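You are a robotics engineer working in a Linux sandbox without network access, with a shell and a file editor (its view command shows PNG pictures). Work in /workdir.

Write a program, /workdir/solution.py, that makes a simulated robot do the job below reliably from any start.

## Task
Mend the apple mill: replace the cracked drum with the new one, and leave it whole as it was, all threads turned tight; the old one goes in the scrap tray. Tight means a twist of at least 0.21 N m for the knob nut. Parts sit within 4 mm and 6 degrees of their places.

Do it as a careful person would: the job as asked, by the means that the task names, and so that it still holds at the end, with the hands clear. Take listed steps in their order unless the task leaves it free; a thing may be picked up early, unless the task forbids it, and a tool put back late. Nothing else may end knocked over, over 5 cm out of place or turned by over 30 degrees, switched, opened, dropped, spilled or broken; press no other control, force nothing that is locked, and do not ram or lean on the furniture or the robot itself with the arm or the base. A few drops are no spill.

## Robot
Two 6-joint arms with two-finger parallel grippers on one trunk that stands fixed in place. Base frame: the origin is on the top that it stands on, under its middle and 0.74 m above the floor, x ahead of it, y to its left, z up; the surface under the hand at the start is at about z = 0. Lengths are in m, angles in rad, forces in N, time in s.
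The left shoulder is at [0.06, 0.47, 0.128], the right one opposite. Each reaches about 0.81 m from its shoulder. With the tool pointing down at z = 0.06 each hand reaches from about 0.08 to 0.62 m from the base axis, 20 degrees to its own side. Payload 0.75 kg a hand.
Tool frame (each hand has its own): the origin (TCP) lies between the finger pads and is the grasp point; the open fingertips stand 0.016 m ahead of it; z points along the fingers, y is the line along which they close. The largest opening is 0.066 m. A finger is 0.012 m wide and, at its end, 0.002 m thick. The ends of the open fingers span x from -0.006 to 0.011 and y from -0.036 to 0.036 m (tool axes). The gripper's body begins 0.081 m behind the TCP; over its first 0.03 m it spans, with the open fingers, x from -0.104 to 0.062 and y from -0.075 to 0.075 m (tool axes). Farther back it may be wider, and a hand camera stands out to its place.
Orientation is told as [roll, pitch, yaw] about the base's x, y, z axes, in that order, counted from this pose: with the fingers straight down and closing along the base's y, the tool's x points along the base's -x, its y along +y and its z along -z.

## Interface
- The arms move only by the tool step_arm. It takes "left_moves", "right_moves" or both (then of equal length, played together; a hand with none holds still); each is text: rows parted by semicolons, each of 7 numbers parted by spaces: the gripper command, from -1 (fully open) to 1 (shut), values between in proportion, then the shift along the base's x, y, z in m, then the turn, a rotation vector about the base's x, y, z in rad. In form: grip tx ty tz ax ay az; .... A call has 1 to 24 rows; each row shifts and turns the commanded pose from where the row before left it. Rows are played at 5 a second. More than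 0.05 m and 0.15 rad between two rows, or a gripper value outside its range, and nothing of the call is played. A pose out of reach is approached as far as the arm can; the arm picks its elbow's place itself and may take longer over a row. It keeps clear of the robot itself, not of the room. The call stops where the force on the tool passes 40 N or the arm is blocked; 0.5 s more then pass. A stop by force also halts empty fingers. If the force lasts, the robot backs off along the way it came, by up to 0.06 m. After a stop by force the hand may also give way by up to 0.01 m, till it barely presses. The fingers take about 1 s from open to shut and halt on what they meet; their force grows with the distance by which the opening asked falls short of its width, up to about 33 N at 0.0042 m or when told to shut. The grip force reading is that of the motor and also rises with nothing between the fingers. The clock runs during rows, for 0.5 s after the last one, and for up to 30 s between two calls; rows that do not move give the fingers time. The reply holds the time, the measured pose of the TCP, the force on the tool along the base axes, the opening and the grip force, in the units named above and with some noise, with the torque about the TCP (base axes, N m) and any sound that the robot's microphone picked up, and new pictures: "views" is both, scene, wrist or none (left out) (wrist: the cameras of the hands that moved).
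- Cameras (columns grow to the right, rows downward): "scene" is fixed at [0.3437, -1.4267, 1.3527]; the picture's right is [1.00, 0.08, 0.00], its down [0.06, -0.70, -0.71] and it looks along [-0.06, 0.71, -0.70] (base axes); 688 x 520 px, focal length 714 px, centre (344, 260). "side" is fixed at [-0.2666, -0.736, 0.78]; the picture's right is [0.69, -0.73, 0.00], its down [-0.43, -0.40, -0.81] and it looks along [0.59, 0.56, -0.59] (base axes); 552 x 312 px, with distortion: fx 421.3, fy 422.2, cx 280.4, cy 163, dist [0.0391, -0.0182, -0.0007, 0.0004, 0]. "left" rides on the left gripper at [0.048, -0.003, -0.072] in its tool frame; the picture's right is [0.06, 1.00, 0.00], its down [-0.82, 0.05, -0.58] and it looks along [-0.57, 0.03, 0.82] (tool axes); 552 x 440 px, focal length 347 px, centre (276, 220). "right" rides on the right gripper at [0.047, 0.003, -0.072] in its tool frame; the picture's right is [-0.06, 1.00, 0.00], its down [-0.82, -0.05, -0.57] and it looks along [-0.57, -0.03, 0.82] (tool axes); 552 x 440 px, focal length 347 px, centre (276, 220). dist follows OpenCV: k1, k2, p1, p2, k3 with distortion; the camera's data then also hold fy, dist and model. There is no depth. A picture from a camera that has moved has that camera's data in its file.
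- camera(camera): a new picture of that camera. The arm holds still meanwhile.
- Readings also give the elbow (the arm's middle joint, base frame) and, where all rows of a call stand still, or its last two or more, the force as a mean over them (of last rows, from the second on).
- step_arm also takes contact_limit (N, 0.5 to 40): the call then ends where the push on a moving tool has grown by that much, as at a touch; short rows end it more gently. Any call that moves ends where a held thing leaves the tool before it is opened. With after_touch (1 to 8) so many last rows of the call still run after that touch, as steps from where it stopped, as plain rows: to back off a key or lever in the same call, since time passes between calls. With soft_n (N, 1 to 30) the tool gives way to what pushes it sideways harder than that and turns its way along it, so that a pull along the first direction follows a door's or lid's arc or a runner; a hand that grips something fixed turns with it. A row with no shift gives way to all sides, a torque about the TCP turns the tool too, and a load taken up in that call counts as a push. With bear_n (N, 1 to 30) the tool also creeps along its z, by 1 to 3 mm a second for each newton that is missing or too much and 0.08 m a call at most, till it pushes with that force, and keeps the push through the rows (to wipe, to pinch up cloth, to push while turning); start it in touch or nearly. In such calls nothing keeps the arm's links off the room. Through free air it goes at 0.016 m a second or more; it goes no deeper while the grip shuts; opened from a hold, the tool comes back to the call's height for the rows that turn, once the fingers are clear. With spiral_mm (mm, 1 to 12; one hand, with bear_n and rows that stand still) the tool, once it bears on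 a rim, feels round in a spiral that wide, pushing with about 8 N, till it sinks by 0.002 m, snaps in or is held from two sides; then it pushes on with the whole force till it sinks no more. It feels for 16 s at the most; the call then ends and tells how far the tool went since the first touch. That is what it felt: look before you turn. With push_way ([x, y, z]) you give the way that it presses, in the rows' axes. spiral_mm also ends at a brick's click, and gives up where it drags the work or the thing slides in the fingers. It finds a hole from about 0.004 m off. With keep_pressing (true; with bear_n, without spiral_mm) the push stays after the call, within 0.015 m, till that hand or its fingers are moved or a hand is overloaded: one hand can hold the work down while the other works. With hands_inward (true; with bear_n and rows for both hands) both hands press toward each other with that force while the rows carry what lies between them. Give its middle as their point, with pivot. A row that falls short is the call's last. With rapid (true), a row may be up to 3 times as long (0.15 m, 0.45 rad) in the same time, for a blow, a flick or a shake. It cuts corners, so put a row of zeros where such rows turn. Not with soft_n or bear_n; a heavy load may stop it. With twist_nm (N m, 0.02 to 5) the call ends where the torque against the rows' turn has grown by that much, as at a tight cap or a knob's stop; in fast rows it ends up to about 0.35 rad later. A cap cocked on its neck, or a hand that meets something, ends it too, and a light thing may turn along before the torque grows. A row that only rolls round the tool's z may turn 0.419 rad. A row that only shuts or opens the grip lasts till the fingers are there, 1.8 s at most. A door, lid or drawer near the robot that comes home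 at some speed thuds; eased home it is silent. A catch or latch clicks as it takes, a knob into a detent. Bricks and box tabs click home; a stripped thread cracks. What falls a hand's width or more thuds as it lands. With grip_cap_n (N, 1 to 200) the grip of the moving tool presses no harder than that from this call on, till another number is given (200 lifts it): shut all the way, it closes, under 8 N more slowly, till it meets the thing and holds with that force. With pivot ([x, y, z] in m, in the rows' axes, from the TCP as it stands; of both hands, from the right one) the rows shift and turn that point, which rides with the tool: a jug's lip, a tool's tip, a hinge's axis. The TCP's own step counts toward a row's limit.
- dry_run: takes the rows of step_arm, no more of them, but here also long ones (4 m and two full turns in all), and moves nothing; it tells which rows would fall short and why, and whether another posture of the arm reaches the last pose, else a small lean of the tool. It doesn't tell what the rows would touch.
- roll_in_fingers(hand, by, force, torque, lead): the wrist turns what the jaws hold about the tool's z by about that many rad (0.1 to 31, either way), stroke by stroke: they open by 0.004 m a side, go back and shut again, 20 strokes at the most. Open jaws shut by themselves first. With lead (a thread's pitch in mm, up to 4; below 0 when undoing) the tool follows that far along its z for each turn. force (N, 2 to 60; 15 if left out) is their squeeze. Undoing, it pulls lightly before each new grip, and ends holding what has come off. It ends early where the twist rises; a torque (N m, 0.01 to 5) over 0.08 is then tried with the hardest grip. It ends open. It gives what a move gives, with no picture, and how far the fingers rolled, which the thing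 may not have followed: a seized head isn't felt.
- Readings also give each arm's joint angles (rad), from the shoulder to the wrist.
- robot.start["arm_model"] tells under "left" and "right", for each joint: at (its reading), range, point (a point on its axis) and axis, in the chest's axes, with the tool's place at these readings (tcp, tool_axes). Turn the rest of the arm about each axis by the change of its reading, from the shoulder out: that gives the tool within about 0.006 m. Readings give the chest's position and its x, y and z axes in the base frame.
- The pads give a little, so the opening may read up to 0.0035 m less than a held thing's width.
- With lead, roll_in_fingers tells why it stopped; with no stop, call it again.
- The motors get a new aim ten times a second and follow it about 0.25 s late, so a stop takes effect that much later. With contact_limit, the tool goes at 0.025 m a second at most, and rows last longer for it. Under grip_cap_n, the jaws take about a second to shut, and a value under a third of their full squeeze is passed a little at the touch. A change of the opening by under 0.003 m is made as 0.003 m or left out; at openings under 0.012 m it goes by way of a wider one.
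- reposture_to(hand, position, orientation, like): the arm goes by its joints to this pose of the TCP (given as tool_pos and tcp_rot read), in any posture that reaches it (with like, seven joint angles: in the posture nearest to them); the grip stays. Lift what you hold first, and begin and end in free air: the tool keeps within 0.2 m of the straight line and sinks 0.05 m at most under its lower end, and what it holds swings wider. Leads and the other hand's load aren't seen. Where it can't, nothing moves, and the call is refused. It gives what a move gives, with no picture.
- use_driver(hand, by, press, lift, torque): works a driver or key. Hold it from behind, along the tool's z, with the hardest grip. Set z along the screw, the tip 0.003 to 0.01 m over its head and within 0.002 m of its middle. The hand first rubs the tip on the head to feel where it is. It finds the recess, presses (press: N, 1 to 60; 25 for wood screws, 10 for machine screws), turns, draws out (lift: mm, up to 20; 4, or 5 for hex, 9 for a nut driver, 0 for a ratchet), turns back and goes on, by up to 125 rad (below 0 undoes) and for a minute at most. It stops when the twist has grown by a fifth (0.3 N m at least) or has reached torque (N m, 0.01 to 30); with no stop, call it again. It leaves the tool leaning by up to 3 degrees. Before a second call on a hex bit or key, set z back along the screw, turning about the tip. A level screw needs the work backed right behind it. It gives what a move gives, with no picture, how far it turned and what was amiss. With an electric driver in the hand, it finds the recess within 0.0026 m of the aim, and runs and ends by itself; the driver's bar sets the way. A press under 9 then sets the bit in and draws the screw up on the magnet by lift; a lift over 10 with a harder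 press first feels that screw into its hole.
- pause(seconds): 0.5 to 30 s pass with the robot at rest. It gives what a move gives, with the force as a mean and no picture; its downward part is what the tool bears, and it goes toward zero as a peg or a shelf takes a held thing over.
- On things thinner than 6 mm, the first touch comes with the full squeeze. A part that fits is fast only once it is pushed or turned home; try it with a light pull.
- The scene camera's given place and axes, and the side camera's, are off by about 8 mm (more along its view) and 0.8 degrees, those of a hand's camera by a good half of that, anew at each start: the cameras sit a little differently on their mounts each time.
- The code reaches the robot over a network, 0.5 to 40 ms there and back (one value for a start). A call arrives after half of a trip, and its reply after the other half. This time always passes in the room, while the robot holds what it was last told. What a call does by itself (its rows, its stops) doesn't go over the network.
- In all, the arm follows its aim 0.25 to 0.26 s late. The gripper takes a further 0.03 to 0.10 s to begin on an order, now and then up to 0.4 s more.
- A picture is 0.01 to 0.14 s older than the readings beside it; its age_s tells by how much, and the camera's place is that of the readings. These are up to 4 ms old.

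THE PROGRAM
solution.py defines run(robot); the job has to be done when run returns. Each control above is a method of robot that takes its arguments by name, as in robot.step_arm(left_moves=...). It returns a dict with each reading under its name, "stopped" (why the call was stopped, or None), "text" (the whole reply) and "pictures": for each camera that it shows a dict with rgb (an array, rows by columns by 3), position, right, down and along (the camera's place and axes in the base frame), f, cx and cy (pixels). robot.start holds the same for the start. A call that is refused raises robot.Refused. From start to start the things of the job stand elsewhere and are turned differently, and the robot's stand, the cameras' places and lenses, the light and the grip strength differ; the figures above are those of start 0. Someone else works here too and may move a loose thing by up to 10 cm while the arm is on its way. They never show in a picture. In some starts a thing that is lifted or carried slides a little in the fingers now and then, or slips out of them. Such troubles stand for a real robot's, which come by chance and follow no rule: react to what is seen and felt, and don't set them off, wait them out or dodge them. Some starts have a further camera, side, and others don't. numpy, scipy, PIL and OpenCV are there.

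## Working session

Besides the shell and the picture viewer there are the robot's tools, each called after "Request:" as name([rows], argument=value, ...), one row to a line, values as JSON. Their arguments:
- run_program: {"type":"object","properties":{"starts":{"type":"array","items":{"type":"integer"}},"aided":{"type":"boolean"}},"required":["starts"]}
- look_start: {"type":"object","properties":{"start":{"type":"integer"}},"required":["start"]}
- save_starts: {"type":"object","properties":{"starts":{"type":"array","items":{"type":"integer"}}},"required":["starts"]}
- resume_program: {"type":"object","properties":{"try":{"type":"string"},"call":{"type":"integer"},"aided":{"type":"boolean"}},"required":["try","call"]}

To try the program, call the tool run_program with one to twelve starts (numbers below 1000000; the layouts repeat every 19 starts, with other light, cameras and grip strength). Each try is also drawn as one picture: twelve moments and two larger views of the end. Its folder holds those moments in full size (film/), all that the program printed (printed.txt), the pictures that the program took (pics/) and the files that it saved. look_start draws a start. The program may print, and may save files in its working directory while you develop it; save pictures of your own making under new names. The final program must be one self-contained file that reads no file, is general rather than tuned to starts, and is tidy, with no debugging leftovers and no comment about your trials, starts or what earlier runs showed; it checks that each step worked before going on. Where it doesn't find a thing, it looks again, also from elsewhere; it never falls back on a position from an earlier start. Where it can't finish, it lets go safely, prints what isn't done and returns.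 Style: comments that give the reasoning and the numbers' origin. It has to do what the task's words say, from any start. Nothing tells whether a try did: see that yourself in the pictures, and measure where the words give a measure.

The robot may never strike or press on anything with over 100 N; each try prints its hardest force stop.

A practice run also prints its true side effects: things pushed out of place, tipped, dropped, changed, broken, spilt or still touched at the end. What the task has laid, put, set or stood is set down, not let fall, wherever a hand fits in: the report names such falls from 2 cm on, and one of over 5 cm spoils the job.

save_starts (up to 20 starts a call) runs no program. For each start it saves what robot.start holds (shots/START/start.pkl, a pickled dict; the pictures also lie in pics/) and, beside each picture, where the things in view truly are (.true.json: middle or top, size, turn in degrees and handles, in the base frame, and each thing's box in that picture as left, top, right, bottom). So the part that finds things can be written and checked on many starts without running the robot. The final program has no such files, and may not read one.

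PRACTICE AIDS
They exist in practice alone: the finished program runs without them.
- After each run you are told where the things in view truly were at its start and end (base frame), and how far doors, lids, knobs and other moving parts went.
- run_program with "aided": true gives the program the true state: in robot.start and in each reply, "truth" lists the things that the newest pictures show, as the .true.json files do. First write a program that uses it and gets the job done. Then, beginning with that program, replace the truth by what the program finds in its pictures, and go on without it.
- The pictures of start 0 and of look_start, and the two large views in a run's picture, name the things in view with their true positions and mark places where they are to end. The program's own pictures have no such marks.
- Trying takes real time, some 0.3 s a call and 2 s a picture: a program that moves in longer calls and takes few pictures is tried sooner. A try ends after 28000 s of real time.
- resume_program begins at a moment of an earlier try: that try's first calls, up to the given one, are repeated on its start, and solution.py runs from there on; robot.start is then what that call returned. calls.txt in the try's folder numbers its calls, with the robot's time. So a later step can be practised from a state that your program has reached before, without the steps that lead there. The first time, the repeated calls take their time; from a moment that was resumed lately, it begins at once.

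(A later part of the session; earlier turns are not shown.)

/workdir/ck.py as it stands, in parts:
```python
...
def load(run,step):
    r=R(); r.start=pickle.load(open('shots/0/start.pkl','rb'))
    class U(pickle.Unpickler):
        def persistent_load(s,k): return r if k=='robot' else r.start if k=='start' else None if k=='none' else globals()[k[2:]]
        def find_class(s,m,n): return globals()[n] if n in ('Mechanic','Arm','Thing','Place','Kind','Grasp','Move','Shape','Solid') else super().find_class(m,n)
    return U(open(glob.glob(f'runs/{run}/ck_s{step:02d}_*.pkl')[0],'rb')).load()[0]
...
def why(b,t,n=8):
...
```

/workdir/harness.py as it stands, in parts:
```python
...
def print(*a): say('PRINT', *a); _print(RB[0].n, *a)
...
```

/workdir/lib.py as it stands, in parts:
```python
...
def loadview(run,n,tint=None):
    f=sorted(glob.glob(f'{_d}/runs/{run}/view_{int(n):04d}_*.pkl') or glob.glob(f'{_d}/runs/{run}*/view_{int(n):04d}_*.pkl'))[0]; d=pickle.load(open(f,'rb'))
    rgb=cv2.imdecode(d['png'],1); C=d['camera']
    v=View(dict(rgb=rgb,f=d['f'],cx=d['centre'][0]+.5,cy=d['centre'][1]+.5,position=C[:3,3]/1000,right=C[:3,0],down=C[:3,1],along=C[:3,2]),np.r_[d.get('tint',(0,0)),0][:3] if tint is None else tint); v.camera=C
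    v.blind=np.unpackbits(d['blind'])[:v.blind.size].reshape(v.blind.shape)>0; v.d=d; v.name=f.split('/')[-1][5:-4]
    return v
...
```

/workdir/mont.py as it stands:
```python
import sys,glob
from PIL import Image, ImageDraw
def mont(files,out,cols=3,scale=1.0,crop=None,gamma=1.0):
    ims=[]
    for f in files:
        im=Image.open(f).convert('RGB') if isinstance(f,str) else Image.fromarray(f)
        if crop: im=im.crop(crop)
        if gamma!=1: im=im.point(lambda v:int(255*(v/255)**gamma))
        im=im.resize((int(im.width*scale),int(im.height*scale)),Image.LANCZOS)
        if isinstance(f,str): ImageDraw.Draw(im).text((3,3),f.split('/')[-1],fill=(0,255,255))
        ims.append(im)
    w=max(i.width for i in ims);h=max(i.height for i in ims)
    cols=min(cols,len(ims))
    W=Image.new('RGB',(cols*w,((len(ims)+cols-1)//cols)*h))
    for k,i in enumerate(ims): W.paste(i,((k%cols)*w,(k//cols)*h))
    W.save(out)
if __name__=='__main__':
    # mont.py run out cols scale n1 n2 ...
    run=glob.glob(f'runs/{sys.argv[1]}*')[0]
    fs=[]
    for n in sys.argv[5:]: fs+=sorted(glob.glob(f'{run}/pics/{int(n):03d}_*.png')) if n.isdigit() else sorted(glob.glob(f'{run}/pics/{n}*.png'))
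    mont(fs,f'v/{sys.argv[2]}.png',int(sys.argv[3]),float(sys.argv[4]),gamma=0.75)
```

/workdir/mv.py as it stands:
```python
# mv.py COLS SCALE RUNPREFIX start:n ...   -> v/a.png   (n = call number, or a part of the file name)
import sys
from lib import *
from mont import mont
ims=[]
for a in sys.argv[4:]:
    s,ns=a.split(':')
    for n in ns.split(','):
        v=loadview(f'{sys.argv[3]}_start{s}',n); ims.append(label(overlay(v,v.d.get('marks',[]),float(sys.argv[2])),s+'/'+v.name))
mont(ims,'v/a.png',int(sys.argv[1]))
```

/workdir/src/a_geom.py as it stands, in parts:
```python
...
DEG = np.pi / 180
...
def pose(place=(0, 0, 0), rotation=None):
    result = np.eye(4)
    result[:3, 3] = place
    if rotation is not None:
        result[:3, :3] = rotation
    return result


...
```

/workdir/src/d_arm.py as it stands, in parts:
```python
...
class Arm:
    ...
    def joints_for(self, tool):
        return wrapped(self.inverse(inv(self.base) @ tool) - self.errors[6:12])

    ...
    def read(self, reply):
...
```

```bash
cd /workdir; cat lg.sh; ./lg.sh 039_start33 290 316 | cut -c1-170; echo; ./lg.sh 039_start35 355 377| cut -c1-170
```

```text
#!/bin/sh
# lg.sh RUN_start FROM TO [grep-v pattern] : short log between two call numbers
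awk -v a=$2 -v b=$3 '$1>=a && $1<=b' runs/$1/log.txt | grep -v "${4:-went\|mill [lr] ok\|CHECKP\|roll }" | sed -E 's/( [01]\.[0-9][0-9]){6,}.*/ …/; s/; the commanded.*//; s/ +/ /g; s/bearing |spacer |knob |hand//g' | uniq | cut -c1-170
291 closed 22.8 F 31
292 push miss [-0.5 1.1 1.2 0.3 0.2 0.4] F [2.0 8.2 0.0]
292 FORCED DROP ring 15
294 !! step_arm None heard: thud
296 PRINT Trying again: the ring has slipped out of the fingers.
300 search ring
307 find RING [3.4 -94.7 9.4 0.5 0.1 159.3] …
307 inspect ring
311 see ring ok 0.60/39 0.63 d [0.3 -1.2 1.8 -0.3 -1.4 1.8] err [0.6 0.1 -0.7] y-18.0 t90 
311 PRINT Trying again: no arm can take the ring where it is to go.
311 inspect ring
315 see ring ok 0.60/38 0.58 d [0.3 -0.2 0.1 -0.4 -1.4 0.5] err [0.9 -0.1 -0.7] y-18.0 t90 
315 PRINT Trying again: no arm can take the ring where it is to go.
315 inspect ring

356 closed 13.5 F 33
357 push miss [0.5 0.1 -4.9 0.6 0.6 0.0] F [1.3 -0.7 -7.6]
357 FORCED DROP cap 25
361 PRINT Trying again: the cap has slipped out of the fingers.
365 search cap
372 find CAP [-41.7 106.5 10.1 -79.5 0.7 -176.8] …
372 inspect cap
376 see cap ok 0.53/90 0.74 WIDE d [0.2 0.6 -1.7 -6.4 -0.2 0.4] err [1.3 1.7 1.4] y-86.0 t73 
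376 PRINT Trying again: no arm can take the cap where it is to go.
376 inspect cap
```

```bash
cd /workdir && ./lg.sh 039_start39 405 439 | cut -c1-170; echo; ./lg.sh 039_start38 660 729 | grep -v "push miss" | cut -c1-230
```

```text
407 see new drum ok 0.76/331 0.76 d [0.2 1.2 -2.4 -0.2 -0.2 -0.1] err [-0.1 0.8 -1.9] y-148.0 t0 …
407 choose new drum -> mill left from [-149.1 248.8 36.0 168.1 -14.7 -145.1] e0.6 to [1.6 0.7 97.9 168.4 -14.7 -87.0] e1.2 0.3s
411 see new drum ok 0.78/376 0.78 d [-0.5 0.0 0.6 -0.3 -0.1 -0.2] err [-0.7 0.8 -1.3] y-148.0 t0 
414 see new drum ok 0.68/376 0.68 d [0.2 0.3 0.2 -0.1 0.1 0.1] err [-0.5 1.1 -1.0] y-148.0 t0 
417 closed 45.5 F 33
418 push miss [-0.1 3.2 -2.4 0.5 -0.0 0.0] F [0.2 -0.8 -7.6]
418 FORCED DROP new drum 20
422 PRINT Trying again: the new drum has slipped out of the fingers.
426 search new drum
434 find NEW_DRUM [-142.1 279.8 29.4 -0.3 -10.0 123.6] …
434 inspect new drum
438 see new drum ok 0.69/304 0.78 WIDE d [-0.4 -0.6 -0.4 -83.4 125.2 98.8] err [-0.8 -0.2 -0.1] y-146.0 t34 …
438 PRINT Trying again: no arm can take the new drum where it is to go.
438 inspect new drum

663 see wheel ok 0.76/377 0.76 d [0.2 -1.4 2.1 -33.7 12.9 82.2] err [1.0 -0.1 -0.5] y-11.0 t157 …
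663 choose wheel -> table right from [99.7 -112.1 23.7 165.7 -19.7 130.5] e0.9 to [19.2 -401.6 89.0 -122.7 32.8 175.1] e6.7 1.2s
667 see wheel ok 0.38/204 0.71 WIDE d [0.1 -0.5 0.2 -0.7 0.5 -0.1] err [1.0 -0.8 -0.3] y-11.0 t157 
670 see wheel ok 0.38/181 0.71 WIDE d [-0.0 0.1 0.4 0.4 -0.3 0.2] err [1.1 -0.6 0.2] y-11.0 t157 
675 closed 10.1 F 33
676 choose wheel -> table right from [97.0 -114.5 41.5 166.7 -19.8 130.0] e0.9 to [19.2 -400.8 89.5 -122.7 32.8 175.1] e6.7 1.0s
680 held wheel NO 0.39/173 0.43 d [0.0 0.0 0.0 0.0 0.0 0.0] err [-1.3 0.2 0.3] y44.0 t95 
683 held wheel ok 0.45/192 0.50 d [-1.4 -0.2 -0.4 -2.4 3.4 0.5] err [-0.1 0.3 0.7] y44.0 t96 
692 see wheel NO 0.04/26 0.08 d [0.0 0.0 0.0 0.0 0.0 0.0] err [-3.7 20.9 36.8] y89.0 t157 
692 inspect wheel
696 see wheel NO 0.09/41 0.13 d [0.0 0.0 0.0 0.0 0.0 0.0] err [-3.7 20.9 36.8] y88.0 t157 …
699 see wheel NO 0.11/40 0.10 d [0.0 0.0 0.0 0.0 0.0 0.0] err [-3.7 20.9 36.8] y88.0 t157 …
699 search wheel
706 find WHEEL [55.2 -424.9 24.3 112.6 -4.5 -3.2] …
706 inspect wheel
710 see wheel ok 0.74/403 0.73 d [-1.6 0.7 1.0 -0.2 -0.1 -0.1] err [-1.1 0.7 0.3] y88.0 t157 …
710 choose wheel -> table right from [17.8 -400.3 43.6 156.8 57.3 -155.1] e8.6 to [-253.4 -173.3 55.0 180.0 -50.0 -45.0] e4.0 1.5s
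713 !! step_arm None right  out of reach, approached as far as the arm can: row 7 (row 7: the arm would meet the robot's body; short by 0.01 m and 0.0 rad)
714 PRINT Trying again: the right arm stopped: out of reach.
714 inspect slotted block
719 see slotted block ok 0.89/224 0.89 d [-0.3 -1.1 -0.3 0.4 -0.2 -0.1] err [-0.6 -0.3 -0.3] y-90.0 t0 
719 inspect wheel
724 see wheel ok 0.75/404 0.74 d [0.0 -0.4 -0.1 -0.2 -0.2 -0.1] err [-1.0 0.3 0.2] y88.0 t157 
724 choose wheel -> table right from [17.8 -400.5 43.3 157.2 57.4 -154.8] e8.7 to [-253.4 -173.3 55.0 180.0 -50.0 -45.0] e4.0 1.6s
727 !! step_arm None right  out of reach, approached as far as the arm can: row 6 (row 6: the arm would meet the robot's body; short by 0.003 m and 0.0 rad)
728 PRINT Trying again: the right arm stopped: out of reach.
728 inspect slotted block
```

```bash
cd /workdir && ./lg.sh 039_start38 680 692 "mill [lr] ok" | cut -c1-170; echo; ./lg.sh 039_start35 616 700 "went\|mill [lr] ok" | cut -c1-150 | head -40; python3 mv.py 3 1 039 38:683,692,696 35:376 39:438 33:311
```

```text
680 held wheel NO 0.39/173 0.43 d [0.0 0.0 0.0 0.0 0.0 0.0] err [-1.3 0.2 0.3] y44.0 t95 
682 went r [19.2 -400.8 114.5 -122.7 32.8 175.1] miss [0.7 0.3 -1.0 0.2 0.7 0.2]
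683 held wheel ok 0.45/192 0.50 d [-1.4 -0.2 -0.4 -2.4 3.4 0.5] err [-0.1 0.3 0.7] y44.0 t96 
685 push miss [0.7 1.4 0.3 0.2 0.1 0.2] F [0.2 1.8 1.5]
686 push miss [0.9 0.9 0.6 -0.0 0.2 0.3] F [0.2 2.5 1.0]
687 push miss [1.2 -0.5 3.8 -0.6 -0.3 0.2] F [-3.0 0.8 14.7]
692 see wheel NO 0.04/26 0.08 d [0.0 0.0 0.0 0.0 0.0 0.0] err [-3.7 20.9 36.8] y89.0 t157 
692 inspect wheel

616 PRINT Trying again: the wheel has slipped out of the fingers.
620 search wheel
628 find WHEEL [-20.0 -506.9 23.8 113.0 4.0 -43.9] …
628 inspect wheel
632 see wheel ok 0.74/396 0.74 d [1.7 -1.9 6.4 -21.5 -29.1 82.5] err [2.8 -5.8 5.3] y44.0 t157 …
632 choose wheel -> table right from [-8.2 -554.3 25.2 160.1 -24.3 -169.2] e1.5 to [-1.1 -381.1 89.0 -122.7 32.8 130.1] e6.3 1.2s
636 see wheel ok 0.67/345 0.68 d [-0.2 -0.1 -0.8 0.3 0.6 0.3] err [2.4 -5.8 4.5] y44.0 t157 
639 see wheel ok 0.68/288 0.67 d [-0.0 0.1 -0.2 -0.0 0.1 -0.1] err [2.3 -5.7 4.2] y44.0 t157 
641 closed 10.3 F 33
642 push miss [-2.9 0.5 -1.5 -0.2 0.6 0.2] F [-1.4 0.4 -7.6]
642 choose wheel -> table right from [-11.2 -553.9 41.6 159.8 -25.3 -168.4] e1.6 to [-0.9 -380.7 89.3 -122.7 32.8 130.1] e6.3 1.0s
647 held wheel ok 0.55/207 0.55 d [-1.6 -0.4 -1.6 -2.0 5.1 0.9] err [0.7 -0.4 2.7] y-4.0 t102 
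651 held wheel ok 0.53/202 0.53 d [-0.0 -0.1 0.0 0.0 0.2 -0.1] err [1.3 -0.6 1.7] y0.0 t90 
653 push miss [-0.1 0.0 -0.3 0.1 -0.1 -0.2] F [0.9 1.0 1.4]
654 push miss [-0.1 0.2 1.4 -0.3 -0.2 -0.3] F [0.9 1.6 7.6]
655 push miss [-0.6 0.4 5.3 -0.3 -0.4 -0.2] F [-1.3 1.2 16.2]
660 see wheel ok 0.54/273 0.55 d [7.1 -1.5 -1.7 1.0 11.4 -4.1] err [0.4 -1.5 0.6] y-4.0 t90 
660 choose wheel -> new drum right from [51.3 -391.3 92.7 -179.7 11.0 -4.2] e1.0 to [3.1 -90.9 138.6 179.7 -11.5 0.2] e0.2 1.1s
666 see wheel ok 0.66/124 0.66 d [1.8 -0.7 2.8 -0.9 0.1 -0.0] err [2.2 -2.2 3.6] y-4.0 t90 
669 see wheel ok 0.61/126 0.65 d [0.0 0.3 0.3 0.1 1.2 -0.0] err [2.2 -1.9 3.9] y-4.0 t90 
672 closed 11.6 F 33
673 push miss [-1.3 -0.3 -2.4 -0.1 0.3 -0.2] F [0.7 -0.2 -7.3]
673 choose wheel -> new drum right from [51.6 -391.8 111.7 179.5 12.7 -4.6] e1.0 to [2.6 -90.9 138.2 179.7 -11.5 0.2] e0.2 0.9s
678 held wheel ok 0.63/112 0.67 d [0.8 0.1 -1.2 -0.1 3.5 0.1] err [-0.7 -0.3 2.2] y0.0 t90 
678 see new drum ok 0.45/23 0.00 d [-0.2 -1.0 -0.1 0.4 0.4 -0.5] err [-0.4 -0.7 0.2] y-90.0 t11 
685 held wheel ok 0.63/113 0.69 d [0.1 -0.1 0.0 0.1 0.0 0.1] err [-0.0 0.6 0.9] y0.0 t90 
685 see new drum NO 0.38/22 0.00 d [0.0 0.0 0.0 0.0 0.0 0.0] err [-0.4 -0.7 0.2] y-90.0 t11 
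691 held wheel ok 0.63/114 0.68 d [-0.1 0.1 -0.1 -0.1 0.1 -0.0] err [0.1 0.1 1.7] y-1.0 t90 
691 see new drum NO 0.31/18 0.00 d [0.0 0.0 0.0 0.0 0.0 0.0] err [-0.4 -0.7 0.2] y-90.0 t11 
695 held wheel ok 0.63/114 0.68 d [0.0 -0.1 0.0 0.1 0.0 0.0] err [-0.2 0.3 1.1] y0.0 t91 
695 see new drum NO 0.37/19 0.00 d [0.0 0.0 0.0 0.0 0.0 0.0] err [-0.4 -0.7 0.2] y-90.0 t11 
696 push miss [0.3 -0.3 0.8 0.1 -0.2 0.2] F [-3.8 -9.0 -4.2]
697 held wheel ok 0.64/114 0.68 d [-0.0 -0.0 -0.0 0.0 0.1 -0.0] err [0.4 1.1 0.5] y0.0 t91 
697 see new drum ok 0.46/40 0.00 d [0.3 1.1 -0.1 -0.1 -0.2 0.1] err [-0.1 0.5 0.1] y-90.0 t11 
698 push miss [-0.2 -0.4 0.3 0.2 -0.1 -0.2] F [-4.1 -9.7 -4.2]
699 held wheel ok 0.65/113 0.71 d [0.0 -0.1 -0.1 0.1 -4.1 0.0] err [0.3 0.9 0.1] y0.0 t91 
699 see new drum ok 0.48/60 0.00 d [-0.1 0.4 -0.4 0.2 0.1 -0.1] err [-0.3 -0.2 -0.4] y-90.0 t11 
700 push miss [0.3 0.2 0.2 0.1 0.0 -0.1] F [-1.9 -5.9 -2.0]
```

View /workdir/v/a.png

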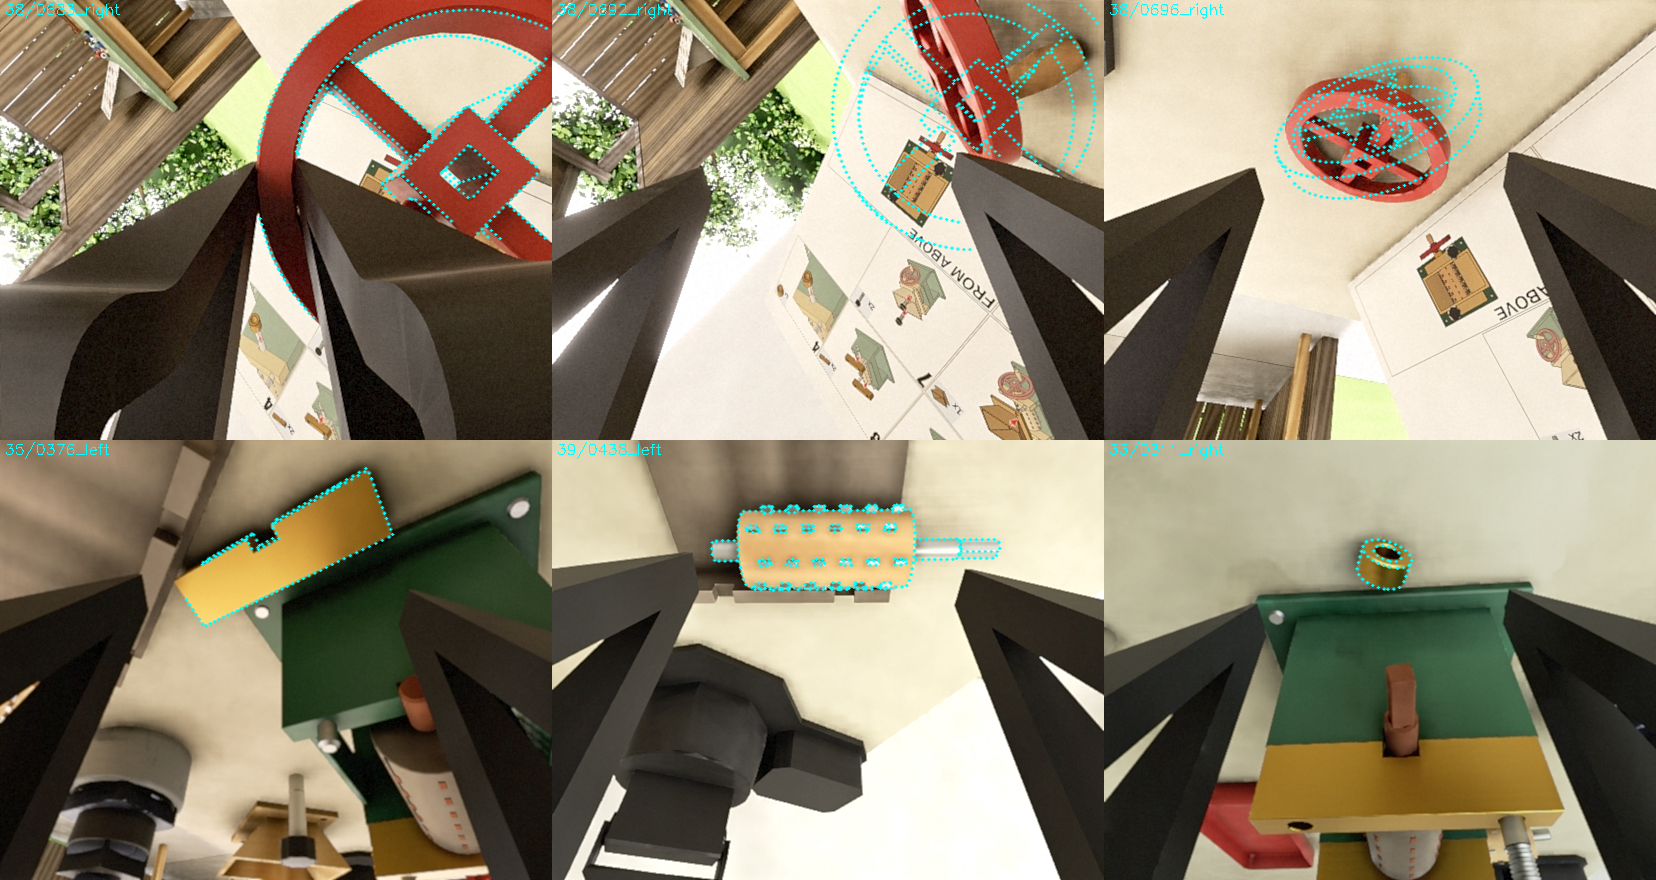

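```bash
cd /workdir && cat > t3.py <<'E'
exec(open('ck.py').read())
import warnings; warnings.simplefilter('ignore')
def P(v): return pose(v[:3],Rotation.from_euler('xyz',np.array(v[3:])*DEG).as_matrix())
def lastpose(run,n,name): return [f for f in loadview(run,n).d['fits'] if f['shape']==name][-1]['pose']
CASES=[]
b=load('039_start33',4); t=b.ring; t.place=None; t.pose=lastpose('039_start33',315,'RING'); CASES.append((b,t))
b=load('039_start35',5); t=b.caps[0]; t.place=None; t.pose=lastpose('039_start35',376,'CAP'); CASES.append((b,t))
b=load('039_start39',8); t=b.new_drum; t.place=None; t.pose=lastpose('039_start39',438,'NEW_DRUM'); CASES.append((b,t))
b=load('039_start38',12); t=b.wheel; t.place=None; t.pose=lastpose('039_start38',724,'WHEEL'); CASES.append((b,t))
if sys.argv[0]=='t3.py':
    for b,t in CASES: why(b,t,5)
    print(b.arms[1].joints_for(P([17.8,-400.5,43.3,157.2,57.4,-154.8])))
E
python3 t3.py 2>&1 | cut -c1-200
```

```text
spacer ring [4.0, -96.0, 11.0, 0.0, 3.0, 162.0] place None 93 reachable
  -1.7 right 10.9 [-0.01, 0.53, -0.85] [(-2, 'bearing cap'), (-2, 'bearing cap')] table -1.7
  -3.8 right 2.3 [-0.08, 0.38, -0.92] [(-4, 'mill'), (-1, 'bearing cap')] table -0.6
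  -6.0 right 3.1 [-0.22, 0.6, -0.77] [(-6, 'bearing cap'), (-6, 'bearing cap')] table -6.0
  -10.3 right 1.7 [-0.3, 0.46, -0.84] [(-10, 'cracked drum'), (-5, 'bearing cap')] table -5.0
  -10.3 right 18.5 [0.43, 0.72, -0.55] [(-10, 'bearing cap'), (-10, 'bearing cap')] table -10.3
bearing cap [-42.0, 107.0, 8.0, -73.0, 1.0, -176.0] place None 42 reachable
  -2.6 left 2.0 [0.52, -0.22, -0.82] [(-3, 'drum stand'), (1, 'bearing cap')] table 1.0
  -3.1 left 1.7 [0.28, -0.26, -0.92] [(-3, 'drum stand'), (2, 'bearing cap')] table 2.0
  -3.1 left 1.8 [0.28, -0.26, -0.92] [(-3, 'drum stand'), (2, 'bearing cap')] table 1.8
  -3.7 left 0.9 [0.03, -0.29, -0.96] [(-4, 'drum stand'), (0, 'mill')] table 3.0
  -3.8 left 2.6 [0.28, -0.26, -0.92] [(-4, 'mill'), (-3, 'cracked drum')] table 2.4
new drum [-142.0, 279.0, 29.0, 179.0, -57.0, 124.0] place None 80 reachable
  -0.4 left 1.2 [-0.42, 0.17, -0.89] [(0, 'drum stand'), (10, 'bearing cap')] table 9.7
  -0.4 left 0.8 [-0.21, 0.33, -0.92] [(0, 'drum stand'), (10, 'bearing cap')] table 10.4
  -0.4 left 0.8 [-0.21, 0.33, -0.92] [(0, 'drum stand'), (10, 'bearing cap')] table 10.4
  -0.7 left 1.2 [-0.42, 0.17, -0.89] [(-1, 'drum stand'), (9, 'bearing cap')] table 9.2
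  -0.8 left 2.2 [-0.6, 0.01, -0.8] [(-1, 'drum stand'), (9, 'bearing cap')] table 9.5
handwheel [54.0, -425.0, 25.0, 112.0, -5.0, -3.0] place None 26 reachable
  30.3 right 6.6 [0.52, -0.16, -0.84] [(30, 'bearing cap'), (30, 'bearing cap')] table 30.3
  30.0 right 6.8 [0.52, -0.16, -0.84] [(30, 'bearing cap'), (30, 'bearing cap')] table 30.0
  27.2 right 2.4 [0.1, 0.37, -0.92] [(27, 'leaflet'), (31, 'bearing cap')] table 30.9
  26.5 right 1.6 [0.1, 0.37, -0.92] [(27, 'bearing cap'), (27, 'bearing cap')] table 26.5
  26.5 right 0.9 [-0.39, -0.11, -0.92] [(26, 'bearing cap'), (26, 'bearing cap')] table 26.5
[-0.87  0.04  2.79  1.15  1.13 -2.57]
```

```bash
cd /workdir && wc -l src/*.py && cat mk.sh && cat ed.py
```

```text
   236 src/a_geom.py
   335 src/b_see.py
   213 src/c_parts.py
   318 src/d_arm.py
   340 src/e_bench.py
   312 src/f_watch.py
   356 src/g_work.py
  2110 total
#!/bin/sh
# mk.sh [experiment.py [checkpoint.pkl]] -> solution.py   (no args: the final file)
if [ -z "$1" ]; then cat src/*.py > solution.py; else
cat src/*.py harness.py > solution.py
if [ -n "$2" ]; then python3 -c "
import sys,zlib,base64
f=sys.argv[1]; print('STATE=%r\nSTATE_N=%s'%(base64.b64encode(zlib.compress(open(f,'rb').read())).decode(),f[:-4].split('_')[-1]))" $2 >> solution.py; else echo "STATE=None" >> solution.py; fi
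cat $1 >> solution.py; fi
python3 -m py_compile solution.py
c,d,e,f,g=['src/'+x for x in ('c_parts.py','d_arm.py','e_bench.py','f_watch.py','g_work.py')]
def sub(f,a,b,n=1):
    s=open(f).read(); assert s.count(a)==n,(f,a,s.count(a)); open(f,'w').write(s.replace(a,b))
def between(f,a,b,new):
    s=open(f).read(); i=s.index(a); j=s.index(b,i); open(f,'w').write(s[:i]+new+s[j:])
```

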